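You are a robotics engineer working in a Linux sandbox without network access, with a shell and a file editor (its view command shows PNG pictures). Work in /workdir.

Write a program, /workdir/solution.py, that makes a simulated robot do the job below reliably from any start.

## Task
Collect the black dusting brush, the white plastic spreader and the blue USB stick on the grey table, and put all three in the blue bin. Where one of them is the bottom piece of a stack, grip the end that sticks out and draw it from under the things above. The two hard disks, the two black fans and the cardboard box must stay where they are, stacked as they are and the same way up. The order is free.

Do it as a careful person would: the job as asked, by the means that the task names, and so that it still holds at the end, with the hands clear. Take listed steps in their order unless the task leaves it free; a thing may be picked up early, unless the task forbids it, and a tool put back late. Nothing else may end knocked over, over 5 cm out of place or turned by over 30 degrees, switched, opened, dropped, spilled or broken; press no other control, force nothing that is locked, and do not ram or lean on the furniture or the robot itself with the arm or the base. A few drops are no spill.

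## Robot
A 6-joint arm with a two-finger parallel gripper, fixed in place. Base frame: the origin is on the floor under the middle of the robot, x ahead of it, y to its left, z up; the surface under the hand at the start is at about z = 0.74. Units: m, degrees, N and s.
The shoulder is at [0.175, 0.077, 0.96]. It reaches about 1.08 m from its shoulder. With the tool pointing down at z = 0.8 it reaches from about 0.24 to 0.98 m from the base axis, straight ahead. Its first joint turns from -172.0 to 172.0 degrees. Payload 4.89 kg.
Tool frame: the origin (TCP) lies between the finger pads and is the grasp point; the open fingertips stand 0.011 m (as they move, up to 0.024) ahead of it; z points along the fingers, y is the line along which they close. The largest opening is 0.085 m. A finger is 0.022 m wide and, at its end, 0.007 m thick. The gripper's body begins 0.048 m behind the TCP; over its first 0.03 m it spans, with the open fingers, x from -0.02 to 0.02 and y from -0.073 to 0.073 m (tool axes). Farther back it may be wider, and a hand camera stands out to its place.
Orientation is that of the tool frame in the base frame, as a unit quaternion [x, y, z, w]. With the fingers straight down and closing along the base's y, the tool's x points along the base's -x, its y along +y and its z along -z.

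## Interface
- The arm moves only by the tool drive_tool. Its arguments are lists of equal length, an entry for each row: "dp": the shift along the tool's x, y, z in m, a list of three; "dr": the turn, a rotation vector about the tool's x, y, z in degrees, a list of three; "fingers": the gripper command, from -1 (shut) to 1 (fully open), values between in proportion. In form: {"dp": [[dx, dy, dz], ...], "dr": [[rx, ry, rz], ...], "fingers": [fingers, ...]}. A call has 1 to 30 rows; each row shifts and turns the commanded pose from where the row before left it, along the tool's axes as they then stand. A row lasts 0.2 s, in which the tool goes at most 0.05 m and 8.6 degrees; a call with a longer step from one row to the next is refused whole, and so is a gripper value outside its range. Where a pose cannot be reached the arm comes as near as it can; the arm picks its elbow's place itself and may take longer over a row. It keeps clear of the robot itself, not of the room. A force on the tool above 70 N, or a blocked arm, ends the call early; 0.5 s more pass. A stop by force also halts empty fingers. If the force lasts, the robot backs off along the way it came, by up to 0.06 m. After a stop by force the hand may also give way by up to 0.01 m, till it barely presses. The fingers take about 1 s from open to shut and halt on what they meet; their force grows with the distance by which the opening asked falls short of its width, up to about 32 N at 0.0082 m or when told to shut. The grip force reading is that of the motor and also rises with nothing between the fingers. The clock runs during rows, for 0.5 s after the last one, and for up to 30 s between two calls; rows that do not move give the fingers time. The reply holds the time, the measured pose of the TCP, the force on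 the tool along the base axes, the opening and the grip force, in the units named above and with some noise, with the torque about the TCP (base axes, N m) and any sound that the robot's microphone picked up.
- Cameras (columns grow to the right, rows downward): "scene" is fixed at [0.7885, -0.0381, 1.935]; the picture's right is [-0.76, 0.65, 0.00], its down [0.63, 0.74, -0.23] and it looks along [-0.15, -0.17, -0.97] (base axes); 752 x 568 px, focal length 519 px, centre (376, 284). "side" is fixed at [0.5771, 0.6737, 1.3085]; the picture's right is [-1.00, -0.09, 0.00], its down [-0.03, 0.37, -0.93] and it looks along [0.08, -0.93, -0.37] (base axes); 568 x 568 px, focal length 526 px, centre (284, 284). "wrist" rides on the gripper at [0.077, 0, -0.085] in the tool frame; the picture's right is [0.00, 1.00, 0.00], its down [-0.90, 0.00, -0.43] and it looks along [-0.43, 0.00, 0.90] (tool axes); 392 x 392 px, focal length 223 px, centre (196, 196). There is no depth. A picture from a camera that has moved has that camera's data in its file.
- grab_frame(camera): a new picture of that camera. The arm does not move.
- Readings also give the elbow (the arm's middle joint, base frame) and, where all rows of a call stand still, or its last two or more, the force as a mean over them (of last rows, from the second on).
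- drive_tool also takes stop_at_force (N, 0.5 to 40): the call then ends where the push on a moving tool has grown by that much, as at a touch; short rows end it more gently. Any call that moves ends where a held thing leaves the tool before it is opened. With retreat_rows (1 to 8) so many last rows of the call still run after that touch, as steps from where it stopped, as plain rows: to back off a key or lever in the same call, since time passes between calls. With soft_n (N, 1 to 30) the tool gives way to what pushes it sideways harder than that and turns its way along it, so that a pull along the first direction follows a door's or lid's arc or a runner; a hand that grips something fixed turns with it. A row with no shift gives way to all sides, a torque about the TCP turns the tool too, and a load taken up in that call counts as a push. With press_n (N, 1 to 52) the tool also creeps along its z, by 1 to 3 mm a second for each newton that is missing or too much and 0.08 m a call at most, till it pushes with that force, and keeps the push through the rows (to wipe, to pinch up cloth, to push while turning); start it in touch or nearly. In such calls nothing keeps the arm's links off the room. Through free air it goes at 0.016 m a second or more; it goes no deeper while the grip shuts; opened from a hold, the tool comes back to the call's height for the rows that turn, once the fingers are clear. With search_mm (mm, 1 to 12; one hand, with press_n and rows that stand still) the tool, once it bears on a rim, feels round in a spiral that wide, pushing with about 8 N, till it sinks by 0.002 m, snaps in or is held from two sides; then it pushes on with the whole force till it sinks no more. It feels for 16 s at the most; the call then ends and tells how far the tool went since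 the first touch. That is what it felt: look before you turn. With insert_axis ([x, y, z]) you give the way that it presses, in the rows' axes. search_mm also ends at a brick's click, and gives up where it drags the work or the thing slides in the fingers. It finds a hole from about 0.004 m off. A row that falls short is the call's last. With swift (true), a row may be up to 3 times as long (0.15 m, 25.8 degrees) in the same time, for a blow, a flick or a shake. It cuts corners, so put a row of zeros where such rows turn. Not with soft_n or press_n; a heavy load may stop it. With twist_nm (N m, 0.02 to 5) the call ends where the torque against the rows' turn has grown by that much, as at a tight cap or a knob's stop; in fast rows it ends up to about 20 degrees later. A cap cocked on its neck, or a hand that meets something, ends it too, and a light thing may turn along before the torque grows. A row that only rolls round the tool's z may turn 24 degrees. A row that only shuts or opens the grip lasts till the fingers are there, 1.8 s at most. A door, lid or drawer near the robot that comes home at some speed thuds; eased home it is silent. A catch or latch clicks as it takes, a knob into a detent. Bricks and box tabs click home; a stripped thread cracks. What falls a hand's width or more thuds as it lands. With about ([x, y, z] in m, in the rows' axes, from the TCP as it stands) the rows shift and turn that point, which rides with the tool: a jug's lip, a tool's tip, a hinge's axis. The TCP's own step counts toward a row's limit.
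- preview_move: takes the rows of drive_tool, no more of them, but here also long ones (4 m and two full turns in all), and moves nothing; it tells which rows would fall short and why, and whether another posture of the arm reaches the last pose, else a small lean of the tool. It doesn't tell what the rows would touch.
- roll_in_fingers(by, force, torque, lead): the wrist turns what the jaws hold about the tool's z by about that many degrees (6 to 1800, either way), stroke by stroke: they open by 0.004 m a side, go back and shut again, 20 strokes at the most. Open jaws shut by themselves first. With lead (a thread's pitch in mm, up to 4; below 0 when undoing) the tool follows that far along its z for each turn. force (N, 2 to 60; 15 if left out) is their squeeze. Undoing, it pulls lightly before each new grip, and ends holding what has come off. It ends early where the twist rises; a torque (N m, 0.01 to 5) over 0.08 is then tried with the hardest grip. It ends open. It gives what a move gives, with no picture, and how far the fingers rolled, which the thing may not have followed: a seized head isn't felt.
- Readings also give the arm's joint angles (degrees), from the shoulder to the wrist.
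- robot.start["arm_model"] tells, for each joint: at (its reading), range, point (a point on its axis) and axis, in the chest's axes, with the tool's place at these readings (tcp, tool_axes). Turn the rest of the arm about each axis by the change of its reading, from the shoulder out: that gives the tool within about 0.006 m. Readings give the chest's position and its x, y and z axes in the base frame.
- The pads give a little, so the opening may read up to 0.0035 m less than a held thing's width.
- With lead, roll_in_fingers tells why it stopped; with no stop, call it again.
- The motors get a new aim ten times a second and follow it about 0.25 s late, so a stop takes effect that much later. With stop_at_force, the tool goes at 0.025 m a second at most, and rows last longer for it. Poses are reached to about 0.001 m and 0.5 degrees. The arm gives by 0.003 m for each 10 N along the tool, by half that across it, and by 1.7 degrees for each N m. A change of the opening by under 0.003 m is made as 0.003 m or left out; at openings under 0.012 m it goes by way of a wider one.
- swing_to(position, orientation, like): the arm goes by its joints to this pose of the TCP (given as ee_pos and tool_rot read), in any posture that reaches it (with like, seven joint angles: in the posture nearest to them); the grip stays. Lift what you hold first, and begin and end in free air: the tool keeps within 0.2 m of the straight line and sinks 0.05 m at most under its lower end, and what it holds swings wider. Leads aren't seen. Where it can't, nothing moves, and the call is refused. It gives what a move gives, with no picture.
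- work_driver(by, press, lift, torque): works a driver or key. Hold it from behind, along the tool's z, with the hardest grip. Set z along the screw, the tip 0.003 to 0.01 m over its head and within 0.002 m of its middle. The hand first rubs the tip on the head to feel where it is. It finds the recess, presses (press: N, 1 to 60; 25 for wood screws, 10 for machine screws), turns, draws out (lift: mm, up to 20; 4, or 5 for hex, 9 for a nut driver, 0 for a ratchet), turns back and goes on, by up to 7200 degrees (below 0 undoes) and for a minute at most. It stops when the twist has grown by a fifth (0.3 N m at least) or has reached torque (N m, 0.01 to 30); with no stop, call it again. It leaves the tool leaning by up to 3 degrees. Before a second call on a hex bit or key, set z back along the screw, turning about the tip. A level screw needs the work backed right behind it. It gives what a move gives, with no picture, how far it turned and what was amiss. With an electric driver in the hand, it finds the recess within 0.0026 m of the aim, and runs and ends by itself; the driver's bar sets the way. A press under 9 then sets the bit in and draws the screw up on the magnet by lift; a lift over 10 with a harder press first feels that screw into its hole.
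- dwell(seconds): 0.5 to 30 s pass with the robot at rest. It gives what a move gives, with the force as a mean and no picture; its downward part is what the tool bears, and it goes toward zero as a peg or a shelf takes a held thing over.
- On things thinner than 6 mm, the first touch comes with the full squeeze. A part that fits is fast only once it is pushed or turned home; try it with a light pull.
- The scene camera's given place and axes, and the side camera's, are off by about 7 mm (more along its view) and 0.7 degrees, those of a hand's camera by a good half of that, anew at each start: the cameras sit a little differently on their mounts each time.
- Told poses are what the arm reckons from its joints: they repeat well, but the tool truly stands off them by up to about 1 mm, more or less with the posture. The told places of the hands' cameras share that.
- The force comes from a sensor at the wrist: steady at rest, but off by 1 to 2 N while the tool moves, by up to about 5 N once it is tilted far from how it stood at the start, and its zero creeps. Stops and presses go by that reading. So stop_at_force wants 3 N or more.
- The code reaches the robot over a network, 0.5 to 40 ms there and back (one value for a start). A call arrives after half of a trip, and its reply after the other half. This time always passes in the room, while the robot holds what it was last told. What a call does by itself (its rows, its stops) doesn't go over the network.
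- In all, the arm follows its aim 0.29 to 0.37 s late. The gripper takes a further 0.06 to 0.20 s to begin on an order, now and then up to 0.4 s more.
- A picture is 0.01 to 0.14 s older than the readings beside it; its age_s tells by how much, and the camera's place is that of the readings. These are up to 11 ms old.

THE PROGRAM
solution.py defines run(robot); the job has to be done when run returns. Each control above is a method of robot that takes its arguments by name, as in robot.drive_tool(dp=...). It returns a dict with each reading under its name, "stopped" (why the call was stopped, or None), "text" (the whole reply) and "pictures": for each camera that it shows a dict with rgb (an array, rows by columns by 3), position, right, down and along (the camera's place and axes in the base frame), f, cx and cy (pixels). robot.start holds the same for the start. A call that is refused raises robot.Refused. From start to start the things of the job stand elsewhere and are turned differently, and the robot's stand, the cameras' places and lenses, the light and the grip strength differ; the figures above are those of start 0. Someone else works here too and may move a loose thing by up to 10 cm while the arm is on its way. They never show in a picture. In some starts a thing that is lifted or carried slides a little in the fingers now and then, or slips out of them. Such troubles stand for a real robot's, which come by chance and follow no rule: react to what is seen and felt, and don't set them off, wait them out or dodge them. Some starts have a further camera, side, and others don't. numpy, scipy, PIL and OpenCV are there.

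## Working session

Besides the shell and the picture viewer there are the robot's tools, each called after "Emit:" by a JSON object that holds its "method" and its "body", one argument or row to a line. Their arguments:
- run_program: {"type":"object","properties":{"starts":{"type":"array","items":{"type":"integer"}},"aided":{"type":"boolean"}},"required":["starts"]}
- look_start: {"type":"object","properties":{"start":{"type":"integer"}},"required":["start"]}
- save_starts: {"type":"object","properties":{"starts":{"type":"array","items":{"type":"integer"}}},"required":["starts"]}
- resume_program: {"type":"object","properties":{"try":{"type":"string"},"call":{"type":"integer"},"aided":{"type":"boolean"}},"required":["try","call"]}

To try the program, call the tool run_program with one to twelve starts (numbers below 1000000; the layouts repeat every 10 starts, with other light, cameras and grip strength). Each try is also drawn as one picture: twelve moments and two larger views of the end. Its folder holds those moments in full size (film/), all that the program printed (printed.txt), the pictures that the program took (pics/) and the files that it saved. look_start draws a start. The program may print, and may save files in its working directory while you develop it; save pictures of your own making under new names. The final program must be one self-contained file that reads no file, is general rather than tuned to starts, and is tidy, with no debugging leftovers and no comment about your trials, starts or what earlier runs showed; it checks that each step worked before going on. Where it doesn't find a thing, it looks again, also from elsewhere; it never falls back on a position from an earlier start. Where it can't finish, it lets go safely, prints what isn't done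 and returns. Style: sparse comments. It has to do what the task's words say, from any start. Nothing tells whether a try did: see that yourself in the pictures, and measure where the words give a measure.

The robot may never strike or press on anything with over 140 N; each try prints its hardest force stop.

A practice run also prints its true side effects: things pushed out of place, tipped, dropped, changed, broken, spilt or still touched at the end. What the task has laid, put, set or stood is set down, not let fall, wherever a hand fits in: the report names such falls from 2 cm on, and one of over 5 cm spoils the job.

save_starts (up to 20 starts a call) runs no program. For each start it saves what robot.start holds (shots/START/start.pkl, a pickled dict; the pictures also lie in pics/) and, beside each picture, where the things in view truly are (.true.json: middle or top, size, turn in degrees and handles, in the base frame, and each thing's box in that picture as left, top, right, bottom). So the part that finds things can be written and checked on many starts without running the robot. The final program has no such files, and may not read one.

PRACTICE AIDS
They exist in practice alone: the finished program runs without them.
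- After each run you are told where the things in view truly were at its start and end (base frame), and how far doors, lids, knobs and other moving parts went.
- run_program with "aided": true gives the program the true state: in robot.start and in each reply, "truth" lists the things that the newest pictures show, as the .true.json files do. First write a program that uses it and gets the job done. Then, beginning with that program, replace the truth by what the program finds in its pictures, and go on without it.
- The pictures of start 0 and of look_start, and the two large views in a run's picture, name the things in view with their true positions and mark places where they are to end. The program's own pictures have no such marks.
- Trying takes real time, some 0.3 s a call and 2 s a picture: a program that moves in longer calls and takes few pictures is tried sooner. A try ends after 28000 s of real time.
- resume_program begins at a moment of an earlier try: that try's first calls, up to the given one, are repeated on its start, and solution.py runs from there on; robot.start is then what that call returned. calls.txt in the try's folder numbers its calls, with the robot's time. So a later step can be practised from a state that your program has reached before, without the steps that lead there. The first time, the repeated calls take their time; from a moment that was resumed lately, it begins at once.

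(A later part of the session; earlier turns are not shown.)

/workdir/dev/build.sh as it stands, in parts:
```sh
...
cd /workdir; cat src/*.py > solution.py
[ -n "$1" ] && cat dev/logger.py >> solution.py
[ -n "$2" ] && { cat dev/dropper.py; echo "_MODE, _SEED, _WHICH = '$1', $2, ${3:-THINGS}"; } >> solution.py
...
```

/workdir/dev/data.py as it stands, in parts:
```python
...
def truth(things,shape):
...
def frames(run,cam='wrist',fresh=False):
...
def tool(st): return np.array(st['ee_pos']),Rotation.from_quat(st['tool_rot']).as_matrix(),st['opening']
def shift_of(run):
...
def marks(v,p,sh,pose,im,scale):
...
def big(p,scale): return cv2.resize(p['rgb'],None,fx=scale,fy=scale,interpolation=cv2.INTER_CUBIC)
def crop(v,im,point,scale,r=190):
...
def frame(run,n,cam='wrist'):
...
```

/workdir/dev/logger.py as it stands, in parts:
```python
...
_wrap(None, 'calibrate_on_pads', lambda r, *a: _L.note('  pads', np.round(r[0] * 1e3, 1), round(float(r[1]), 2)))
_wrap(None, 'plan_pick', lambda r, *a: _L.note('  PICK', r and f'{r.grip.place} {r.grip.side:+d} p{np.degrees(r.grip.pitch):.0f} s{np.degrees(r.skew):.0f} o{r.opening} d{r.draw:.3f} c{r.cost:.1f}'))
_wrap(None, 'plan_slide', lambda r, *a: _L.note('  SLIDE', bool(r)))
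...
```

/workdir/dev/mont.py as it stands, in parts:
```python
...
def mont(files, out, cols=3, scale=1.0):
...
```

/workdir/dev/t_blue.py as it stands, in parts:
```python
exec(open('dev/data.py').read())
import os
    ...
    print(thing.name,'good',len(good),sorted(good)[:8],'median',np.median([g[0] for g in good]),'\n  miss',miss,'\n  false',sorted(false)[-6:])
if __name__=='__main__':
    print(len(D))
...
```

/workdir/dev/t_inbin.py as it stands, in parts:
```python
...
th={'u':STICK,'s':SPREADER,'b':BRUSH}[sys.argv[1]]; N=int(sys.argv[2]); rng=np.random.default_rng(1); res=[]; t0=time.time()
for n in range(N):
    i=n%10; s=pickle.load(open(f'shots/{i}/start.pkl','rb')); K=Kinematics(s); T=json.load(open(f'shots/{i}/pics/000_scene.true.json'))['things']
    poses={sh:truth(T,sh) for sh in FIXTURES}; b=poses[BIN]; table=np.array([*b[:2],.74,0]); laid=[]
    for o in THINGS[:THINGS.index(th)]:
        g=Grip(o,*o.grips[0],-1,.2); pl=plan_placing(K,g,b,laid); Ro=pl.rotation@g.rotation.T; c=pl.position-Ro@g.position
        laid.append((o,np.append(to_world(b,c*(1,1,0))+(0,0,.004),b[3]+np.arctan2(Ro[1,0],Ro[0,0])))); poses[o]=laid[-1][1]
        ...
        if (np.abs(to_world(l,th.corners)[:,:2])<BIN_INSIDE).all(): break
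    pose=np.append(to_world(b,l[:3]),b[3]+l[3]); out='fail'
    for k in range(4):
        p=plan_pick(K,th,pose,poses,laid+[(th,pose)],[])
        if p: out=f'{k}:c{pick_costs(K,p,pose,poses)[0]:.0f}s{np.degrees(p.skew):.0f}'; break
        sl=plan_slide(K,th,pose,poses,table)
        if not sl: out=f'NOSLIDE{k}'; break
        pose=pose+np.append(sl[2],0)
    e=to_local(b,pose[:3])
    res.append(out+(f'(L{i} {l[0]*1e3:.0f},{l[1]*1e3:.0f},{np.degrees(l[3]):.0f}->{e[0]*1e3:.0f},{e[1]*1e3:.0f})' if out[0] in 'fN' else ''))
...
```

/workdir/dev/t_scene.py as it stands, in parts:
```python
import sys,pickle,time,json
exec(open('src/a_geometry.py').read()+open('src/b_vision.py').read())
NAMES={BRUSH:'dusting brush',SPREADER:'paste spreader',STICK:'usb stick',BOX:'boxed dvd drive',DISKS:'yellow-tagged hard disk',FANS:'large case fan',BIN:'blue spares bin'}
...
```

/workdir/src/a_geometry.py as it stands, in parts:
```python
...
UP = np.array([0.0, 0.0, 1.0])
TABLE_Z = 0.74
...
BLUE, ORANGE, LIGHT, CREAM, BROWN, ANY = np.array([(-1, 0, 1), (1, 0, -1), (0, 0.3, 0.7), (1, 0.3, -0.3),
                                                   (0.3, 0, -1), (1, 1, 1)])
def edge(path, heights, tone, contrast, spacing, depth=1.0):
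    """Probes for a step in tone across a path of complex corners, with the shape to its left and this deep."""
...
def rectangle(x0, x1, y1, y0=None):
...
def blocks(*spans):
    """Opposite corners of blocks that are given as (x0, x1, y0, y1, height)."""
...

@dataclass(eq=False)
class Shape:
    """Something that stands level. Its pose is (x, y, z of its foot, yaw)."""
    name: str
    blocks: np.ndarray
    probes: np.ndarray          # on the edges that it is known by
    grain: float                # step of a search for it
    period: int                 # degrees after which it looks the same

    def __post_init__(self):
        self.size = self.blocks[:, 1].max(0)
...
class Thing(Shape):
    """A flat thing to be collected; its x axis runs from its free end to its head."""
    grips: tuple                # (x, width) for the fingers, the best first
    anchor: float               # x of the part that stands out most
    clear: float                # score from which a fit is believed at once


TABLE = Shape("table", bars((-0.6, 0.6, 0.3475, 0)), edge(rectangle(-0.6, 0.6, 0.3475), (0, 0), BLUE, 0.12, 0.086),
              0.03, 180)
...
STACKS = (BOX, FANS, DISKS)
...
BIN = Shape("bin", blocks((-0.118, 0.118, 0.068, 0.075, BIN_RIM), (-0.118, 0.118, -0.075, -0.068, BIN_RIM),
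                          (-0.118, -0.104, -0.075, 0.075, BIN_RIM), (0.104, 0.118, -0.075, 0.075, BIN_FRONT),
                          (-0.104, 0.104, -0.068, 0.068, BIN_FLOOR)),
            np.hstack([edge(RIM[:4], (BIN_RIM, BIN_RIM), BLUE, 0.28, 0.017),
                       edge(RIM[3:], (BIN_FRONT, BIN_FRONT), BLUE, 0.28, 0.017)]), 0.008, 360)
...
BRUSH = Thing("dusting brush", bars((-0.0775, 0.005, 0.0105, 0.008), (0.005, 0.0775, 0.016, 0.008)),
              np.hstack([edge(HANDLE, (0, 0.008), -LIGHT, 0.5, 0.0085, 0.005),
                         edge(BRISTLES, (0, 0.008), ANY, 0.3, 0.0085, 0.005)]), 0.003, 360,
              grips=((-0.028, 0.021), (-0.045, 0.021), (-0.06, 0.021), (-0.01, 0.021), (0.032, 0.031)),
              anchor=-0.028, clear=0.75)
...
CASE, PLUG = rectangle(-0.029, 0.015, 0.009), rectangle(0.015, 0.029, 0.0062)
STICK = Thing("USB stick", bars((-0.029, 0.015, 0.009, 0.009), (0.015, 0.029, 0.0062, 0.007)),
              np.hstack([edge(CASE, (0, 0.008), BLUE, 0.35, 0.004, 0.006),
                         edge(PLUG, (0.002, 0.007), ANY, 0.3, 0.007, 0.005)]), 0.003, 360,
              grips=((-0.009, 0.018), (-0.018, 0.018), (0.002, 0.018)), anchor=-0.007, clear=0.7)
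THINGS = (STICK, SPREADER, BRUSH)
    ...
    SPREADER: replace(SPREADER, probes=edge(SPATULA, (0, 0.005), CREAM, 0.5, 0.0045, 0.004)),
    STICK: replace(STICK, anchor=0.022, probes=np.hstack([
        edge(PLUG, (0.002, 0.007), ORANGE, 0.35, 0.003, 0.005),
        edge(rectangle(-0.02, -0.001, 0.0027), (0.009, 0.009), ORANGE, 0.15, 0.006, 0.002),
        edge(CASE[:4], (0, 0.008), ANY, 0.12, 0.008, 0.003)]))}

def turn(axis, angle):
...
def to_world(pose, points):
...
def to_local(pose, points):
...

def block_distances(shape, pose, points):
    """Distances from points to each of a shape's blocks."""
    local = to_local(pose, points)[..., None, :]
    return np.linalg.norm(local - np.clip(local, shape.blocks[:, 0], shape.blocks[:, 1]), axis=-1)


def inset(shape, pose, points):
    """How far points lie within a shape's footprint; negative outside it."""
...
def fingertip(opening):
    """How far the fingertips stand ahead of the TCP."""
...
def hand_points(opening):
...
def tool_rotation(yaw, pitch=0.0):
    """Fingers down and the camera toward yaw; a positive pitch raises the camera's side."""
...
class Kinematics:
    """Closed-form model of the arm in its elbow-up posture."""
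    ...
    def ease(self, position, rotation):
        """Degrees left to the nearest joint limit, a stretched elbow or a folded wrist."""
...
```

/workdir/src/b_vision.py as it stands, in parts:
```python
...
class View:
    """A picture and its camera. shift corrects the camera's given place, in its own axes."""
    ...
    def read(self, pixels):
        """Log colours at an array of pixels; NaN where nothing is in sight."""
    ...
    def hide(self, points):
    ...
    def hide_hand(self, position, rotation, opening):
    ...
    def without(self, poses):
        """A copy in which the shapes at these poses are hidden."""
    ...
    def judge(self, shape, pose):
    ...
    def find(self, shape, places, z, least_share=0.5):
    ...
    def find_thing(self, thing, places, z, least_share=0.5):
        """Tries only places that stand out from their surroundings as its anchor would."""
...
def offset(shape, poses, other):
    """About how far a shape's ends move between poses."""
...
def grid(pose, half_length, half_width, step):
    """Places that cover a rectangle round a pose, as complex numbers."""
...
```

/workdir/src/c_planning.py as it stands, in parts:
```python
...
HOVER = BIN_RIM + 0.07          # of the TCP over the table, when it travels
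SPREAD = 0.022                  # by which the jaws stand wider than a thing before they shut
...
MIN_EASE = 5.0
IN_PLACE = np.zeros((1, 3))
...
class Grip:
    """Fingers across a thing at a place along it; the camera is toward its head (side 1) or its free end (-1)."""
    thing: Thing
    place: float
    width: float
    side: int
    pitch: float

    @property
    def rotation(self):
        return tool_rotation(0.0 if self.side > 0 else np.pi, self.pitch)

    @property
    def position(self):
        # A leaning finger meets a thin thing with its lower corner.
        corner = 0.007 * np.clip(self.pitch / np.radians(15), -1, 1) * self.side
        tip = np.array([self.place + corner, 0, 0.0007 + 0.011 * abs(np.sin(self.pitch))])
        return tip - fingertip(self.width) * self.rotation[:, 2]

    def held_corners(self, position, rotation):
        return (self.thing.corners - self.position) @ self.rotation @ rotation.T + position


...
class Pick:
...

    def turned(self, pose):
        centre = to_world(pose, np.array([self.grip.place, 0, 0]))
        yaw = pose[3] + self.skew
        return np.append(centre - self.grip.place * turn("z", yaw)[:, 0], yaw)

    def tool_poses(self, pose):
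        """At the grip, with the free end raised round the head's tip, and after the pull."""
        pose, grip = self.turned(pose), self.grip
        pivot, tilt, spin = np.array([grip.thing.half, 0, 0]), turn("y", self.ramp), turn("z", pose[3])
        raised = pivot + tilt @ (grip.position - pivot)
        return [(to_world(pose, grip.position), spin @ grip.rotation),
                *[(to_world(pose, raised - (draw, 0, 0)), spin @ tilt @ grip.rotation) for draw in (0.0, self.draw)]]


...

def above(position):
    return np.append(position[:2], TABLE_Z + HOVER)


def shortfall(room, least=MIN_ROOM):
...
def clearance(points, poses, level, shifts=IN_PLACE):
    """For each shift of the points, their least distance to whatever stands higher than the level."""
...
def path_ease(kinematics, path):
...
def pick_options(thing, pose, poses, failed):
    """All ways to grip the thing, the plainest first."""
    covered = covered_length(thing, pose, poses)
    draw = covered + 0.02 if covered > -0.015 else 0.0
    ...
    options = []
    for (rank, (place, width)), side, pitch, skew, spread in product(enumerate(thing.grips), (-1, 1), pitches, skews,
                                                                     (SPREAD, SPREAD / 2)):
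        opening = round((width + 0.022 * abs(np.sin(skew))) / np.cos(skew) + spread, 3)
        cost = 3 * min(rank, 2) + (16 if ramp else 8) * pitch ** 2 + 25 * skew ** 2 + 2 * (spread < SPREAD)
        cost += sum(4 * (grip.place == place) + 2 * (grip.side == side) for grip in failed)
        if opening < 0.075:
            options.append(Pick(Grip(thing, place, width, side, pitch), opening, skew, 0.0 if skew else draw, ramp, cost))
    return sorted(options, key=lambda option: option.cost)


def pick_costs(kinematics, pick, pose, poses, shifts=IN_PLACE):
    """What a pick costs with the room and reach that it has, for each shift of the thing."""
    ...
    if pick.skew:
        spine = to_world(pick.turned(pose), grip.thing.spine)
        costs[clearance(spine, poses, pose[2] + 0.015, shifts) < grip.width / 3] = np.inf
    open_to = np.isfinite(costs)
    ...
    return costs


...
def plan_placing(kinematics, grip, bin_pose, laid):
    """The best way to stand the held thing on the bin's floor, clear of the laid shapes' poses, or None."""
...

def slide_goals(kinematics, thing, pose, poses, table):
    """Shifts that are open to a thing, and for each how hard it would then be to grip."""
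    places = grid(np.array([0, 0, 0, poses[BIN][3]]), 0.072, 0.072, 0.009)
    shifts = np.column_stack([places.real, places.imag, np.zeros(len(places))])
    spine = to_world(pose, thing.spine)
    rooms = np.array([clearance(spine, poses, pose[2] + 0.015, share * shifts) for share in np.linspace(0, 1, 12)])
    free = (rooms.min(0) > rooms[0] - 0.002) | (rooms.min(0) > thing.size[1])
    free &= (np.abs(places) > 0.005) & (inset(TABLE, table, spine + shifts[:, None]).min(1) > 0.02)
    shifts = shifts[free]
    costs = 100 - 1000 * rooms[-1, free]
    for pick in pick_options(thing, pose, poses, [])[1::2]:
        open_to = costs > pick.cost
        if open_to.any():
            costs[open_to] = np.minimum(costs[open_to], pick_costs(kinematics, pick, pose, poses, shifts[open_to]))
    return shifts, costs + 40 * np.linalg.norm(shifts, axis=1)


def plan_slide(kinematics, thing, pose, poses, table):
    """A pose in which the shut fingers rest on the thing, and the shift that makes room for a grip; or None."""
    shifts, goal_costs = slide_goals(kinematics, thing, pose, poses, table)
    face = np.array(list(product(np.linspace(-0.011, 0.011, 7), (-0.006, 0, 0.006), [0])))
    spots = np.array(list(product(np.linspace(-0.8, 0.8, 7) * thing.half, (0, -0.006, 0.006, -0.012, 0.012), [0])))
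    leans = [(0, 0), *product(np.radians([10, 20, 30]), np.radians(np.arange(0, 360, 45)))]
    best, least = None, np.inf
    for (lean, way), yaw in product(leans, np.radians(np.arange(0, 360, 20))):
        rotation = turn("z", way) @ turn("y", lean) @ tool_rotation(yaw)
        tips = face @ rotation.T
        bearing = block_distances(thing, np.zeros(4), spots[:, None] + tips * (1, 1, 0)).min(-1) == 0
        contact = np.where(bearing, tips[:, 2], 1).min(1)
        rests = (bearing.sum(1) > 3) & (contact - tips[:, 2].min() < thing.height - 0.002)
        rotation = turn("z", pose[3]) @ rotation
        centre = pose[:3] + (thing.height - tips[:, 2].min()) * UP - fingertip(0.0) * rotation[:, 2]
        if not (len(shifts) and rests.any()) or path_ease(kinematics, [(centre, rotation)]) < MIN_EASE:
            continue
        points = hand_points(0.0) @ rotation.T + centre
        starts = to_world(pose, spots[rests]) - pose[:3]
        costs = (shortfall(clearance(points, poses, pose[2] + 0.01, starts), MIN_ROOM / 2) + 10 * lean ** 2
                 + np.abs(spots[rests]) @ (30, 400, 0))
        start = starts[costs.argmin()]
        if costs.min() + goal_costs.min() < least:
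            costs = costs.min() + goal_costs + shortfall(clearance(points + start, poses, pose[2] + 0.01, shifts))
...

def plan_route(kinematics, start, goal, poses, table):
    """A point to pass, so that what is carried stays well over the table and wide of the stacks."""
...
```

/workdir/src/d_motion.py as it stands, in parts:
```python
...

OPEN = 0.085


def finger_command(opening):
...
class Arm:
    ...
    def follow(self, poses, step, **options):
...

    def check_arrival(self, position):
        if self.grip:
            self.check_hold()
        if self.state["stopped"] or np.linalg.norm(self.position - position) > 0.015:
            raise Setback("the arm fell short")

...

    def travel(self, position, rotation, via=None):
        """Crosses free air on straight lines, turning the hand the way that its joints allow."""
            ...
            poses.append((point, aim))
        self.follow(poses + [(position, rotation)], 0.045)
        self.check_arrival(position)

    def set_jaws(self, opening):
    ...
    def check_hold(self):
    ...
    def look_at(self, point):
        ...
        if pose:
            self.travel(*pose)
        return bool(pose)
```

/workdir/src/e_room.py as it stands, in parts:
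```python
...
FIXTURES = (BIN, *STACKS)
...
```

```bash
cd /workdir && cat > dev/sub.py <<'E'
def sub(f,a,b):
    f='/workdir/src/'+f if not f.startswith(('dev','/')) else f
    s=open(f).read(); assert s.count(a)==1,(f,a,s.count(a)); open(f,'w').write(s.replace(a,b))
E
python3 - <<'E'
exec(open('dev/sub.py').read())
sub('a_geometry.py','''    grips: tuple                # (x, width) for the fingers, the best first
''','''    grips: tuple                # (x, width) for the fingers, the best first; a width of its length means by its ends
''')
sub('a_geometry.py','''grips=((-0.009, 0.018), (-0.018, 0.018), (0.002, 0.018)), anchor''','''grips=((-0.009, 0.018), (-0.018, 0.018), (0.002, 0.018), (0.0, 0.058)), anchor''')
sub('a_geometry.py','''    STICK: replace(STICK, anchor=0.022, probes=np.hstack([
        edge(PLUG, (0.002, 0.007), ORANGE, 0.35, 0.003, 0.005),
        edge(rectangle(-0.02, -0.001, 0.0027), (0.009, 0.009), ORANGE, 0.15, 0.006, 0.002),
        edge(CASE[:4], (0, 0.008), ANY, 0.12, 0.008, 0.003)]))}''','''    STICK: replace(STICK, anchor=0.022, probes=np.hstack([edge(PLUG, (0.002, 0.007), ORANGE, 0.35, 0.003, 0.005),
                                                          edge(CASE[:4], (0, 0.008), ANY, 0.12, 0.006, 0.003)]))}''')
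sub('c_planning.py','''    """Fingers across a thing at a place along it; the camera is toward its head (side 1) or its free end (-1)."""
    thing: Thing
    place: float
    width: float
    side: int
''','''    """Fingers round a thing at a place along it; the camera stands toward a heading in the thing's frame."""
    thing: Thing
    place: float
    width: float
    heading: float
''')
sub('c_planning.py','''tool_rotation(0.0 if self.side > 0 else np.pi, self.pitch)''','''tool_rotation(self.heading, self.pitch)''')
sub('c_planning.py','''        corner = 0.007 * np.clip(self.pitch / np.radians(15), -1, 1) * self.side
        tip = np.array([self.place + corner, 0, 0.0007 + 0.011 * abs(np.sin(self.pitch))])
''','''        corner = 0.007 * np.clip(self.pitch / np.radians(15), -1, 1) * turn("z", self.heading)[:, 0]
        tip = corner + (self.place, 0, 0.0007 + 0.011 * abs(np.sin(self.pitch)))
''')
sub('c_planning.py','''    for (rank, (place, width)), side, pitch, skew, spread in product(enumerate(thing.grips), (-1, 1), pitches, skews,
                                                                     (SPREAD, SPREAD / 2)):
        opening = round((width + 0.022 * abs(np.sin(skew))) / np.cos(skew) + spread, 3)
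        cost = 3 * min(rank, 2) + (16 if ramp else 8) * pitch ** 2 + 25 * skew ** 2 + 2 * (spread < SPREAD)
        cost += sum(4 * (grip.place == place) + 2 * (grip.side == side) for grip in failed)
        if opening < 0.075:
            options.append(Pick(Grip(thing, place, width, side, pitch), opening, skew, 0.0 if skew else draw, ramp, cost))
''','''    for (rank, (place, width)), side, pitch, skew, spread in product(enumerate(thing.grips), (np.pi, 0), pitches, skews,
                                                                     (SPREAD, SPREAD / 2)):
        by_ends = width > thing.half
        grip = Grip(thing, place, width, side + by_ends * np.pi / 2, pitch)
        opening = round((width + 0.022 * abs(np.sin(skew))) / np.cos(skew) + spread, 3)
        cost = 3 * min(rank, 2) + (16 if ramp else 8) * pitch ** 2 + 25 * skew ** 2 + 2 * (spread < SPREAD) + 6 * by_ends
        cost += sum(4 * (other.place == place) + 2 * (other.heading == grip.heading) for other in failed)
        if opening < 0.078:
            options.append(Pick(grip, opening, skew, 0.0 if skew else draw, ramp, cost))
''')
sub('c_planning.py','''shifts) < grip.width / 3] = np.inf''','''shifts) < grip.thing.size[1] / 2] = np.inf''')
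sub('dev/logger.py','''{r.grip.side:+d}''','''h{np.degrees(r.grip.heading):.0f}''')
sub('dev/t_inbin.py','*o.grips[0],-1,.2','*o.grips[0],np.pi,.2')
E
sed -i 's/Grip(\([^)]*\),-1,/Grip(\1,np.pi,/' dev/t_plan.py; (python3 dev/t_inbin.py u 40 & python3 dev/t_inbin.py b 20; wait)
```

```text
USB stick 1:c13s24 NOSLIDE1(L1 -62,-31,90->-62,-22) 1:c21s-24 1:c19s0 1:c6s-12 0:c8s-24 0:c2s0 NOSLIDE0(L7 -59,18,110->-59,18) 0:c36s45 1:c5s-12 1:c14s-24 2:c19s0 1:c5s-12 0:c11s0 3:c8s0 0:c17s-24 0:c8s-12 fail(L7 -39,-25,28->-12,2) 1:c8s-12 0:c20s12 0:c6s0 2:c8s0 fail(L2 -65,-14,-97->-38,4) 1:c17s-35 0:c19s24 0:c17s-24 0:c3s-12 2:c36s-45 0:c20s-24 1:c12s-12 1:c34s-45 1:c19s-12 2:c31s45 0:c13s12 1:c7s12 0:c30s12 1:c10s-12 fail(L7 45,-30,-132->9,-3) 0:c14s-24 0:c1s0 77
dusting brush 1:c12s-24 fail(L1 -25,1,-174->2,28) 1:c18s-24 0:c17s-24 2:c18s12 0:c15s24 fail(L6 26,-0,-167->-1,9) fail(L7 -21,-20,171->6,-20) 0:c22s-35 1:c10s-12 fail(L0 19,0,-166->1,9) fail(L1 3,38,179->3,38) fail(L2 25,-7,-157->-2,2) 1:c23s-24 0:c11s-12 0:c14s0 fail(L6 -0,11,12->-0,11) fail(L7 15,-6,-177->-3,39) 0:c32s45 fail(L9 -15,-35,-175->3,-26) 93
```

```bash
cd /workdir && python3 - <<'E'
exec(open('dev/sub.py').read())
s=open('src/c_planning.py').read()
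a=s.index('def slide_goals('); b=s.index('def plan_route(')
new='''def least_pick_costs(kinematics, thing, pose, poses, shifts=IN_PLACE):
    costs = np.full(len(shifts), np.inf)
    for pick in pick_options(thing, pose, poses, [])[1::2]:
        open_to = costs > pick.cost
        if open_to.any():
            costs[open_to] = np.minimum(costs[open_to], pick_costs(kinematics, pick, pose, poses, shifts[open_to]))
    return costs


def pushes(kinematics, thing, pose, poses):
    """(cost, start, shift) of strokes against the thing's side that swing it to where it can be gripped."""
    for place, angle in product(thing.half * np.array([-0.8, -0.5, 0.5, 0.8]), np.radians([-35, -25, -15, 15, 25, 35])):
        pivot, side = -thing.half ** 2 / (3 * place), np.sign(place * angle)
        goal = swung(pose, pivot, angle)
        if clearance(to_world(goal, thing.spine), poses, pose[2] + 0.015)[0] > thing.size[1]:
            start = np.array([place, -side * (thing.blocks[int(place > 0), 1, 1] + 0.015), 0])
            shift = turn("z", pose[3])[:, 1] * ((place - pivot) * np.tan(angle) + side * 0.004)
            yield least_pick_costs(kinematics, thing, goal, poses)[0] + 3 * thing.half / abs(place), to_world(pose, start), shift


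def slides(kinematics, thing, pose, poses, table):
    """(cost, start, shift) of strokes on the thing's back that take it to where it can be gripped or has more room."""
    places = grid(np.array([0, 0, 0, poses[BIN][3]]), 0.045, 0.045, 0.0075)
    shifts = np.column_stack([places.real, places.imag, np.zeros(len(places))])
    spine, level = to_world(pose, thing.spine), pose[2] + 0.015
    rooms = np.array([clearance(spine, poses, level, share * shifts) for share in np.linspace(0, 1, 8)])
    gains = clearance(pose[None, :3], poses, level, shifts)
    gains -= gains[len(gains) // 2]
    free = rooms.min(0) > np.minimum(rooms[0] - 0.002, thing.size[1])
    free &= inset(TABLE, table, spine + shifts[:, None]).min(1) > 0.02
    costs = np.minimum(least_pick_costs(kinematics, thing, pose, poses, shifts[free]),
                       np.where(gains[free] > 0.008, 100 - 1000 * gains[free], np.inf))
    for (cost, shift), place in product(zip(costs, shifts[free]), np.linspace(-0.75, 0.45, 5) * thing.half):
        yield cost + 40 * np.linalg.norm(shift), to_world(pose, np.array([place, 0, thing.height])), shift


def plan_nudge(kinematics, strokes, poses, pressing):
    """The stroke that serves best, with a way to hold the shut fingers for it; or None."""
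    strokes = [stroke for stroke in strokes if stroke[0] < np.inf]
    if not strokes:
        return None
    costs, starts, shifts = map(np.array, zip(*strokes))
    face = np.array(list(product((-0.011, 0.011), (-0.007, 0.007), [fingertip(0.0)])))
    leans = [(0, 0), *product(np.radians([10, 20, 30]), np.radians(np.arange(0, 360, 45)))]
    best, least = None, np.inf
    for (lean, way), yaw in product(leans, np.radians(np.arange(0, 360, 20))):
        rotation = turn("z", way) @ turn("y", lean) @ tool_rotation(yaw)
        tips = face @ rotation.T
        lowest = tips[tips[:, 2] < tips[:, 2].min() + 0.001].mean(0)
        position = starts[0] - (lowest if pressing else np.append(tips.mean(0)[:2], lowest[2]))
        points, totals = hand_points(0.0) @ rotation.T + position, costs + 10 * lean ** 2
        for moves in (starts - starts[0], starts - starts[0] + shifts):
            for rise in (0, TABLE_Z + HOVER - position[2]):
                totals[kinematics.ease(position + moves + rise * UP, rotation) < MIN_EASE] = np.inf
            open_to = totals < least
            if open_to.any():
                totals[open_to] += shortfall(clearance(points, poses, starts[0, 2], moves[open_to]))
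        i = totals.argmin()
        if totals[i] < least:
            best, least = Nudge(position + starts[i] - starts[0], rotation, shifts[i], pressing), totals[i]
    return best


'''
open('src/c_planning.py','w').write(s[:a]+new+s[b:])
sub('c_planning.py','''    def turned(self, pose):
        centre = to_world(pose, np.array([self.grip.place, 0, 0]))
        yaw = pose[3] + self.skew
        return np.append(centre - self.grip.place * turn("z", yaw)[:, 0], yaw)

''','')
sub('c_planning.py','pose, grip = self.turned(pose), self.grip','pose, grip = swung(pose, self.grip.place, self.skew), self.grip')
sub('c_planning.py','to_world(pick.turned(pose), grip.thing.spine)','to_world(swung(pose, grip.place, pick.skew), grip.thing.spine)')
sub('c_planning.py','''def above(position):''','''@dataclass
class Nudge:
    """A stroke of the shut fingers, pressing on a thing or pushing its side."""
    position: np.ndarray
    rotation: np.ndarray
    shift: np.ndarray
    pressing: bool


def above(position):''')
sub('a_geometry.py','''def block_distances(''','''def swung(pose, pivot, angle):
    """The pose after a turn about its own point at x = pivot."""
    centre, yaw = to_world(pose, np.array([pivot, 0, 0])), pose[3] + angle
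    return np.append(centre - pivot * turn("z", yaw)[:, 0], yaw)


def block_distances(''')
sub('dev/t_inbin.py','''        sl=plan_slide(K,th,pose,poses,table)
        if not sl: out=f'NOSLIDE{k}'; break
        pose=pose+np.append(sl[2],0)
''','''        sl=plan_nudge(K,pushes(K,th,pose,poses),poses,False) or plan_nudge(K,slides(K,th,pose,poses,table),poses,True)
        if not sl: out=f'NO{k}'; break
        way+='ps'[sl.pressing]
        if sl.pressing: pose=pose+np.append(sl.shift,0)
        else:
            pl=to_local(pose,sl.position+sl.rotation[:,2]*fingertip(0.))[0]; pv=-th.half**2/(3*pl); d=(sl.shift@turn('z',pose[3]))[1]
            pose=swung(pose,pv,np.arctan((d-.004*np.sign(d))/(pl-pv)))
''')
sub('dev/t_inbin.py',"out='fail'","out='fail'; way=''")
sub('dev/t_inbin.py',"out=f'{k}:c","out=f'{way}:c")
E
(python3 dev/t_inbin.py u 30 & python3 dev/t_inbin.py b 20; wait)
```

```text
dusting brush s:c14s-24 NO0(L1 -25,1,-174->-25,1) ss:c27s-35 :c17s-24 NO0(L4 -0,-10,27->-0,-10) :c15s24 NO0(L6 26,-0,-167->26,-0) NO1(L7 -21,-20,171->9,3) :c22s-35 s:c13s-12 NO0(L0 19,0,-166->19,0) NO2(L1 3,38,179->3,1) NO0(L2 25,-7,-157->25,-7) s:c20s-24 :c11s-12 :c14s0 NO0(L6 -0,11,12->-0,11) NO0(L7 15,-6,-177->15,-6) :c32s45 s:c29s-45 121
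USB stick s:c11s24 NO0(L1 -62,-31,90->-62,-31) s:c18s-35 s:c21s0 s:c8s-24 :c8s-24 :c2s0 NO0(L7 -59,18,110->-59,18) :c36s45 s:c9s-24 s:c14s-24 NO0(L1 47,20,-25->47,20) s:c5s-12 :c11s0 NO0(L4 -89,-32,95->-89,-32) :c17s-24 :c8s-12 ss:c19s-12 p:c11s12 :c20s12 :c6s0 NO1(L1 56,3,-126->33,3) s:c13s24 s:c17s-35 :c19s24 :c17s-24 :c3s-12 NO0(L7 -25,1,-174->-25,1) :c20s-24 p:c24s-12 179
```

```bash
cd /workdir && cat > /tmp/c.py <<'E'
exec(open('dev/data.py').read())
def setup(i,th,l,others=True):
    s=pickle.load(open(f'shots/{i}/start.pkl','rb')); K=Kinematics(s); T=json.load(open(f'shots/{i}/pics/000_scene.true.json'))['things']
    poses={sh:truth(T,sh) for sh in FIXTURES}; b=poses[BIN]; laid=[]
    for o in THINGS[:THINGS.index(th)*others]:
        g=Grip(o,*o.grips[0],np.pi,.2); pl=plan_placing(K,g,b,laid); Ro=pl.rotation@g.rotation.T; c=pl.position-Ro@g.position
        laid.append((o,np.append(to_world(b,c*(1,1,0))+(0,0,.004),b[3]+np.arctan2(Ro[1,0],Ro[0,0])))); poses[o]=laid[-1][1]
    pose=np.append(to_world(b,np.array([l[0]/1e3,l[1]/1e3,.004])),b[3]+np.radians(l[2]))
    return K,poses,b,pose,laid
if __name__=='__main__':
  for i,l in ((0,(19,0,-166)),(6,(0,11,12)),(4,(0,-10,27)),(7,(9,3,171))):
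    for others in (True,False):
        K,poses,b,pose,laid=setup(i,BRUSH,l,others)
        P=list(pushes(K,BRUSH,pose,poses))
        print(i,l,others,[(np.round(to_local(b,p[:3])[:2]*1e3).tolist(),round(np.degrees(p[3]-b[3]))%360) for o,p in laid],'now',least_pick_costs(K,BRUSH,pose,poses).round(),[(float(np.round(c)),np.round(to_local(b,s)[:2]*1e3).tolist(),round(np.linalg.norm(d)*1e3)) for c,s,d in P], bool(plan_nudge(K,P,poses,False)))
E
python3 /tmp/c.py
```

```text
0 (19, 0, -166) True [([-11.0, -11.0], 45), ([55.0, 20.0], 320)] now [inf] [(inf, [85.0, -10.0], 29), (inf, [63.0, -15.0], 28)] False
0 (19, 0, -166) False [] now [inf] [(inf, [85.0, -10.0], 29), (inf, [63.0, -15.0], 28)] False
6 (0, 11, 12) True [([-10.0, -12.0], 50), ([55.0, 20.0], 320)] now [inf] [(inf, [-55.0, -27.0], 48), (28.0, [-55.0, -27.0], 29), (inf, [-66.0, 23.0], 29), (inf, [-66.0, 23.0], 48), (inf, [-33.0, -22.0], 46), (inf, [-33.0, -22.0], 28), (inf, [-43.0, 28.0], 28), (inf, [31.0, 49.0], 67), (30.0, [31.0, 49.0], 46), (inf, [31.0, 49.0], 28), (21.0, [54.0, 54.0], 70), (inf, [54.0, 54.0], 48), (inf, [54.0, 54.0], 29)] False
6 (0, 11, 12) False [] now [inf] [(inf, [-55.0, -27.0], 48), (28.0, [-55.0, -27.0], 29), (inf, [-66.0, 23.0], 29), (inf, [-66.0, 23.0], 48), (inf, [-33.0, -22.0], 46), (inf, [-33.0, -22.0], 28), (inf, [-43.0, 28.0], 28), (inf, [31.0, 49.0], 67), (30.0, [31.0, 49.0], 46), (inf, [31.0, 49.0], 28), (21.0, [54.0, 54.0], 70), (27.0, [54.0, 54.0], 48), (inf, [54.0, 54.0], 29)] False
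4 (0, -10, 27) True [([-1.0, 16.0], 275), ([55.0, 20.0], 320)] now [inf] [(27.0, [-44.0, -61.0], 70), (inf, [-44.0, -61.0], 48), (inf, [-44.0, -61.0], 29), (32.0, [-23.0, -50.0], 67), (37.0, [-23.0, -50.0], 46), (inf, [-23.0, -50.0], 28), (inf, [20.0, 35.0], 67), (inf, [20.0, 35.0], 46), (inf, [20.0, 35.0], 28), (inf, [41.0, 46.0], 70), (inf, [41.0, 46.0], 48), (inf, [41.0, 46.0], 29)] False
4 (0, -10, 27) False [] now [inf] [(21.0, [-44.0, -61.0], 70), (inf, [-44.0, -61.0], 48), (inf, [-44.0, -61.0], 29), (29.0, [-23.0, -50.0], 67), (29.0, [-23.0, -50.0], 46), (inf, [-23.0, -50.0], 28), (inf, [20.0, 35.0], 67), (inf, [20.0, 35.0], 46), (inf, [20.0, 35.0], 28), (inf, [41.0, 46.0], 70), (inf, [41.0, 46.0], 48), (inf, [41.0, 46.0], 29)] False
7 (9, 3, 171) True [([6.0, 24.0], 275), ([49.0, 17.0], 325)] now [inf] [(inf, [74.0, 18.0], 29), (inf, [66.0, -32.0], 29), (inf, [66.0, -32.0], 48), (inf, [51.0, 22.0], 28), (inf, [43.0, -28.0], 28), (inf, [43.0, -28.0], 46), (inf, [-34.0, -22.0], 28), (inf, [-24.0, 40.0], 28), (inf, [-24.0, 40.0], 46), (inf, [-57.0, -18.0], 29), (inf, [-47.0, 43.0], 29), (inf, [-47.0, 43.0], 48), (inf, [-47.0, 43.0], 70)] False
7 (9, 3, 171) False [] now [inf] [(inf, [74.0, 18.0], 29), (inf, [66.0, -32.0], 29), (inf, [66.0, -32.0], 48), (inf, [51.0, 22.0], 28), (inf, [43.0, -28.0], 28), (inf, [43.0, -28.0], 46), (inf, [-34.0, -22.0], 28), (inf, [-24.0, 40.0], 28), (inf, [-24.0, 40.0], 46), (25.0, [-57.0, -18.0], 29), (inf, [-47.0, 43.0], 29), (inf, [-47.0, 43.0], 48), (inf, [-47.0, 43.0], 70)] False
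```

```bash
cd /workdir && python3 - <<'E'
exec(open('dev/sub.py').read())
s=open('src/c_planning.py').read()
a=s.index('def least_pick_costs('); b=s.index('def plan_route(')
new='''def slide_goals(kinematics, thing, pose, poses, table):
    """Shifts after which the thing could be gripped, or would at least have more room, and their costs."""
    places = grid(np.array([0, 0, 0, poses[BIN][3]]), 0.048, 0.048, 0.006)
    shifts = np.column_stack([places.real, places.imag, np.zeros(len(places))])
    spine, level = to_world(pose, thing.spine), pose[2] + 0.015
    rooms = np.array([clearance(spine, poses, level, share * shifts) for share in np.linspace(0, 1, 8)])
    free = rooms.min(0) > np.minimum(rooms[0] - 0.002, thing.size[1])
    free &= (np.abs(places) > 0.005) & (inset(TABLE, table, spine + shifts[:, None]).min(1) > 0.02)
    shifts, gains = shifts[free], (rooms[-1] - rooms[0])[free]
    costs = np.where(gains > 0.008, 100 - 1000 * gains.clip(0, 0.04), np.inf)
    for pick in pick_options(thing, pose, poses, []):
        open_to = costs > pick.cost + 2
        if open_to.any() and pick.opening < pick.grip.width + SPREAD or pick.skew:
            costs[open_to] = np.minimum(costs[open_to], pick_costs(kinematics, pick, pose, poses, shifts[open_to]))
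    return shifts, costs + 40 * np.linalg.norm(shifts, axis=1)


def plan_slide(kinematics, thing, pose, poses, table):
    """A pose in which the shut fingers bear on the thing's middle line, and the shift to make from it; or None."""
    shifts, goal_costs = slide_goals(kinematics, thing, pose, poses, table)
    spots = np.outer(np.linspace(-0.75, 0.45, 7) * thing.half, turn("z", pose[3])[:, 0])
    face = np.array(list(product((-0.011, 0.011), (-0.007, 0.007), [fingertip(0.0)])))
    leans = [(0, 0), *product(np.radians([10, 20, 30]), np.radians(np.arange(0, 360, 45)))]
    top = pose[:3] + thing.height * UP
    best, least = None, np.inf
    for (lean, way), yaw in product(leans, np.radians(np.arange(0, 360, 20))):
        rotation = turn("z", way) @ turn("y", lean) @ tool_rotation(yaw)
        tips = face @ rotation.T
        centre = top - tips[tips[:, 2] < tips[:, 2].min() + 0.001].mean(0)
        points = hand_points(0.0) @ rotation.T + centre
        spot_costs = shortfall(clearance(points, poses, top[2], spots)) + 30 * np.linalg.norm(spots, axis=1)
        spot, fixed = spots[spot_costs.argmin()], spot_costs.min() + 10 * lean ** 2
        if fixed + goal_costs.min(initial=np.inf) < least and path_ease(kinematics, [(centre + spot, rotation)]) > MIN_EASE:
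            costs = fixed + goal_costs + shortfall(clearance(points + spot, poses, top[2], shifts))
            costs[kinematics.ease(centre + spot + shifts, rotation) < MIN_EASE] = np.inf
            if costs.min() < least:
                best, least = (centre + spot, rotation, shifts[costs.argmin()]), costs.min()
    return best


'''
new=new.replace('''    for pick in pick_options(thing, pose, poses, []):
        open_to = costs > pick.cost + 2
        if open_to.any() and pick.opening < pick.grip.width + SPREAD or pick.skew:
''','''    for pick in pick_options(thing, pose, poses, []):
        open_to = costs > pick.cost + 2
        if open_to.any():
''')
open('src/c_planning.py','w').write(s[:a]+new+s[b:])
s=open('src/c_planning.py').read()
a=s.index('@dataclass\nclass Nudge'); b=s.index('def above(')
open('src/c_planning.py','w').write(s[:a]+s[b:])
s=open('dev/t_inbin.py').read()
a=s.index('        sl=plan_nudge'); b=s.index('    e=to_local')
open('dev/t_inbin.py','w').write(s[:a]+'''        sl=plan_slide(K,th,pose,poses,table)
        if not sl: out=f'NO{k}'; break
        way+='s'; pose=pose+np.append(sl[2],0)
'''+s[b:])

sub('d_motion.py','''        self.follow(poses + [(position, rotation)], 0.045)
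        self.check_arrival(position)
''','''        self.follow(poses + [(position, rotation)], 0.045)
        self.check_arrival(position, slack)
''')
sub('d_motion.py','def travel(self, position, rotation, via=None):','def travel(self, position, rotation, via=None, slack=SLACK):')
sub('d_motion.py','''    def check_arrival(self, position):
        if self.grip:
            self.check_hold()
        if self.state["stopped"] or np.linalg.norm(self.position - position) > 0.015:
''','''    def check_arrival(self, position, slack=SLACK):
        if self.grip:
            self.check_hold()
        if self.state["stopped"] or np.linalg.norm(self.position - position) > slack:
''')
sub('d_motion.py','OPEN = 0.085\n','OPEN = 0.085\nSLACK = 0.015       # by which a move may miss its goal\n')
sub('d_motion.py','self.travel(*pose)','self.travel(*pose, slack=np.inf)')
E
python3 - <<'E'
import pickle
L=pickle.load(open('/workdir/runs/014_start0/log.pkl','rb')); print(repr(L[89][2]['stopped']), [k for k in L[89][2]])
E
(python3 dev/t_inbin.py u 30 & python3 dev/t_inbin.py b 20; wait)
```

```text
None ['stopped', 'text', 'time', 'ee_pos', 'tool_rot', 'ft_force', 'wrist_torque', 'opening', 'finger_force', 'joint angles', 'elbow', 'out of reach, approached as far as the arm can', "joints allow a turn about the tool's z of", 'chest position', 'chest axes', 'truth', 'pictures']
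dusting brush s:c11s-24 NO1(L1 -25,1,-174->-1,19) s:c18s-24 :c17s-24 s:c16s12 :c15s24 s:c11s24 NO1(L7 -21,-20,171->-3,-20) :c22s-35 s:c12s-12 s:c20s24 NO0(L1 3,38,179->3,38) NO2(L2 25,-7,-157->1,5) s:c21s-35 :c11s-12 :c14s0 s:c15s24 NO1(L7 15,-6,-177->3,0) :c32s45 s:c34s-45 99
USB stick s:c10s24 NO0(L1 -62,-31,90->-62,-31) s:c16s0 s:c19s0 s:c6s-24 :c8s-24 :c2s0 NO0(L7 -59,18,110->-59,18) :c36s45 s:c5s-12 s:c14s-24 sss:c20s0 s:c5s-12 :c11s0 NO0(L4 -89,-32,95->-89,-32) :c17s-24 :c8s-12 fail(L7 -39,-25,28->-21,-1) s:c6s-12 :c20s12 :c6s0 s:c14s0 s:c7s12 s:c17s-24 :c19s24 :c17s-24 :c3s-12 sss:c36s-45 :c20s-24 s:c9s12 103
```

```bash
cd /workdir && cat > dev/t_false.py <<'E'
exec(open('dev/data.py').read())
pre=sys.argv[1:]; true={t:[] for t in THINGS}; false={(t,k):[] for t in THINGS for k in ('table',*[s.name for s in STACKS])}
for f in sorted(sum([glob.glob(f'runs/{p}*/log.pkl') for p in pre],[])):
    run=f.split('/')[1]; sh=shift_of(run); seen=[]
    for i,p,st,T,s0 in frames(run):
        pos,R,o=tool(st)
        if i==0 or pos[2]<1.0 or o<.08 or any(np.linalg.norm(pos-q)<.04 for q in seen) or len(seen)>7: continue
        seen.append(pos); v=View(p,sh); v.hide_hand(pos,R,o); poses={s:truth(T,s) for s in FIXTURES}
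        if any(x is None for x in poses.values()): continue
        for t in THINGS:
            tp=truth(T,t); w=v.without(poses); places=grid(np.array([*pos[:2],0,0]),.45,.45,t.grain)
            if tp is None: continue
            if abs(tp[2]-.74)<.002 and np.linalg.norm(tp[:2]-v.origin[:2])<.09:
                s=w.find_thing(t,places,TABLE_Z); true[t].append((round(float(s.score),2),int(offset(t,s.pose,tp)*1e3),f'{run[1:3]}.{run[9:]}:{i}'))
            h=copy(v); h.colours=v.colours.copy(); c=t.corners*1.3; h.hide(to_world(tp,c))
            false[t,'table'].append(round(float(h.without(poses).find_thing(t,places,TABLE_Z).score),2))
            for k in STACKS:
                if v.judge(k,poses[k]).share>.5:
                    s=h.without({BIN:poses[BIN]}).find_thing(t,grid(poses[k],*k.size[:2],t.grain),TABLE_Z+k.height,.9); false[t,k.name].append(round(float(s.score),2))
for t in THINGS:
    print(t.name,'true',len(true[t]),sorted(true[t])[:5],'worst err',max(true[t],key=lambda x:x[1]))
    for k in ('table',*[s.name for s in STACKS]): print('   false',k,len(false[t,k]),sorted(false[t,k])[-5:])
E
(python3 dev/t_false.py 013 > /tmp/o1 & python3 dev/t_false.py 014 > /tmp/o2; wait); cat /tmp/o1 /tmp/o2
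```

```text
USB stick true 7 [(0.78, 1, '13.15:5'), (0.79, 2, '13.14:6'), (0.8, 3, '13.12:6'), (0.82, 3, '13.16:5'), (0.84, 2, '13.10:5')] worst err (0.8, 3, '13.12:6')
   false table 33 [0.51, 0.52, 0.52, 0.55, 0.59]
   false box 5 [0.63, 0.64, 0.64, 0.69, 0.71]
   false fans 20 [0.46, 0.46, 0.48, 0.53, 0.55]
   false disks 12 [0.38, 0.4, 0.4, 0.41, 0.44]
spreader true 8 [(0.92, 3, '13.12:28'), (0.93, 1, '13.10:26'), (0.93, 1, '13.11:26'), (0.93, 2, '13.14:35'), (0.93, 2, '13.15:28')] worst err (0.95, 4, '13.12:43')
   false table 33 [0.79, 0.79, 0.79, 0.81, 0.9]
   false box 5 [0.64, 0.66, 0.67, 0.69, 0.69]
   false fans 20 [0.82, 0.83, 0.84, 0.87, 0.88]
   false disks 12 [0.77, 0.78, 0.78, 0.8, 0.8]
dusting brush true 8 [(0.86, 1, '13.15:54'), (0.86, 4, '13.12:109'), (0.87, 3, '13.14:57'), (0.87, 5, '13.12:107'), (0.88, 3, '13.11:48')] worst err (0.87, 5, '13.12:107')
   false table 33 [0.86, 0.86, 0.87, 0.88, 0.88]
   false box 5 [0.55, 0.59, 0.65, 0.65, 0.68]
   false fans 20 [0.56, 0.56, 0.57, 0.58, 0.6]
   false disks 12 [0.49, 0.49, 0.49, 0.61, 0.61]
USB stick true 8 [(0.79, 1, '14.9:5'), (0.81, 1, '14.0:5'), (0.81, 3, '14.4:18'), (0.84, 3, '14.3:5'), (0.85, 2, '14.1:6')] worst err (0.85, 6, '14.8:5')
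   false table 46 [0.6, 0.63, 0.64, 0.66, 0.7]
   false box 10 [0.61, 0.61, 0.67, 0.7, 0.71]
   false fans 16 [0.46, 0.51, 0.56, 0.56, 0.56]
   false disks 9 [0.43, 0.44, 0.46, 0.56, 0.57]
spreader true 5 [(0.93, 2, '14.1:55'), (0.93, 2, '14.4:167'), (0.93, 4, '14.9:47'), (0.93, 5, '14.8:53'), (0.95, 4, '14.9:74')] worst err (0.93, 5, '14.8:53')
   false table 46 [0.81, 0.82, 0.85, 0.87, 0.88]
   false box 10 [0.68, 0.68, 0.69, 0.73, 0.74]
   false fans 16 [0.79, 0.8, 0.81, 0.82, 0.83]
   false disks 9 [0.74, 0.74, 0.76, 0.8, 0.82]
dusting brush true 3 [(0.88, 4, '14.9:94'), (0.89, 5, '14.8:124'), (0.9, 3, '14.1:122')] worst err (0.89, 5, '14.8:124')
   false table 46 [0.92, 0.93, 0.94, 0.94, 0.95]
   false box 10 [0.66, 0.67, 0.68, 0.69, 0.7]
   false fans 16 [0.57, 0.57, 0.58, 0.59, 0.59]
   false disks 9 [0.54, 0.57, 0.57, 0.59, 0.64]
```

```bash
cd /workdir && cat > dev/t_false.py <<'E'
exec(open('dev/data.py').read())
pre=sys.argv[1:]; false={t:[] for t in THINGS}; ims=[]
for f in sorted(sum([glob.glob(f'runs/{p}*/log.pkl') for p in pre],[])):
    run=f.split('/')[1]; sh=shift_of(run); seen=[]; table=None
    for i,p,st,T,s0 in frames(run):
        if table is None: table=View(s0['pictures']['scene']).find(TABLE, grid(np.zeros(4), 1.2, 1.2, TABLE.grain), TABLE_Z).pose
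        pos,R,o=tool(st)
        if i==0 or pos[2]<1.0 or o<.08 or any(np.linalg.norm(pos-q)<.04 for q in seen) or len(seen)>9: continue
        seen.append(pos); v=View(p,sh); v.hide_hand(pos,R,o); poses={s:truth(T,s) for s in FIXTURES}
        if any(x is None for x in poses.values()): continue
        for t in THINGS:
            tp=truth(T,t); places=grid(table,*(TABLE.size[:2]-.02),t.grain)
            if tp is None: continue
            h=copy(v); h.colours=v.colours.copy(); h.hide(to_world(tp,t.corners*1.3))
            s=h.without(poses).find_thing(t,places,TABLE_Z); false[t].append((round(float(s.score),2),round(float(s.share),2),int(np.linalg.norm(s.pose[:2]-v.origin[:2])*100)))
            if s.score>t.clear-.04:
                im=big(p,2); marks(h,p,t,s.pose,im,2); ims.append(crop(v,im,s.pose[:3],2,110))
for t in THINGS: print(t.name,len(false[t]),sorted(false[t])[-8:])
if ims: mont(ims[:18],f'/tmp/m{pre[0]}.png',6)
E
(python3 dev/t_false.py 013 > /tmp/o1 & python3 dev/t_false.py 014 > /tmp/o2; wait); cat /tmp/o1 /tmp/o2; python3 dev/mont.py /tmp/m.png 1 1 /tmp/m013.png /tmp/m014.png
```

```text
USB stick 33 [(0.44, 0.5, 26), (0.45, 0.52, 13), (0.49, 0.48, 33), (0.49, 0.5, 30), (0.54, 0.55, 25), (0.57, 0.5, 53), (0.58, 0.43, 35), (0.62, 0.5, 35)]
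spreader 33 [(0.72, 0.47, 41), (0.72, 1.0, 40), (0.72, 1.0, 43), (0.73, 0.49, 53), (0.73, 0.63, 2), (0.74, 1.0, 34), (0.75, 0.93, 15), (0.79, 0.74, 37)]
dusting brush 33 [(0.7, 0.47, 39), (0.7, 0.49, 40), (0.72, 0.44, 45), (0.73, 0.47, 58), (0.73, 0.49, 21), (0.75, 0.44, 38), (0.75, 0.49, 17), (0.88, 0.49, 46)]
USB stick 53 [(0.54, 0.52, 29), (0.55, 0.52, 97), (0.56, 0.52, 98), (0.56, 0.6, 36), (0.57, 0.57, 73), (0.6, 0.5, 92), (0.63, 0.5, 41), (0.64, 0.5, 34)]
spreader 53 [(0.77, 0.51, 34), (0.77, 0.53, 19), (0.77, 0.56, 95), (0.77, 1.0, 35), (0.78, 0.58, 37), (0.8, 0.84, 36), (0.88, 0.49, 100), (0.88, 0.49, 101)]
dusting brush 53 [(0.79, 0.49, 35), (0.8, 0.44, 38), (0.86, 0.53, 35), (0.89, 0.49, 35), (0.89, 0.49, 44), (0.89, 0.49, 44), (0.89, 0.49, 50), (0.91, 0.51, 35)]
```

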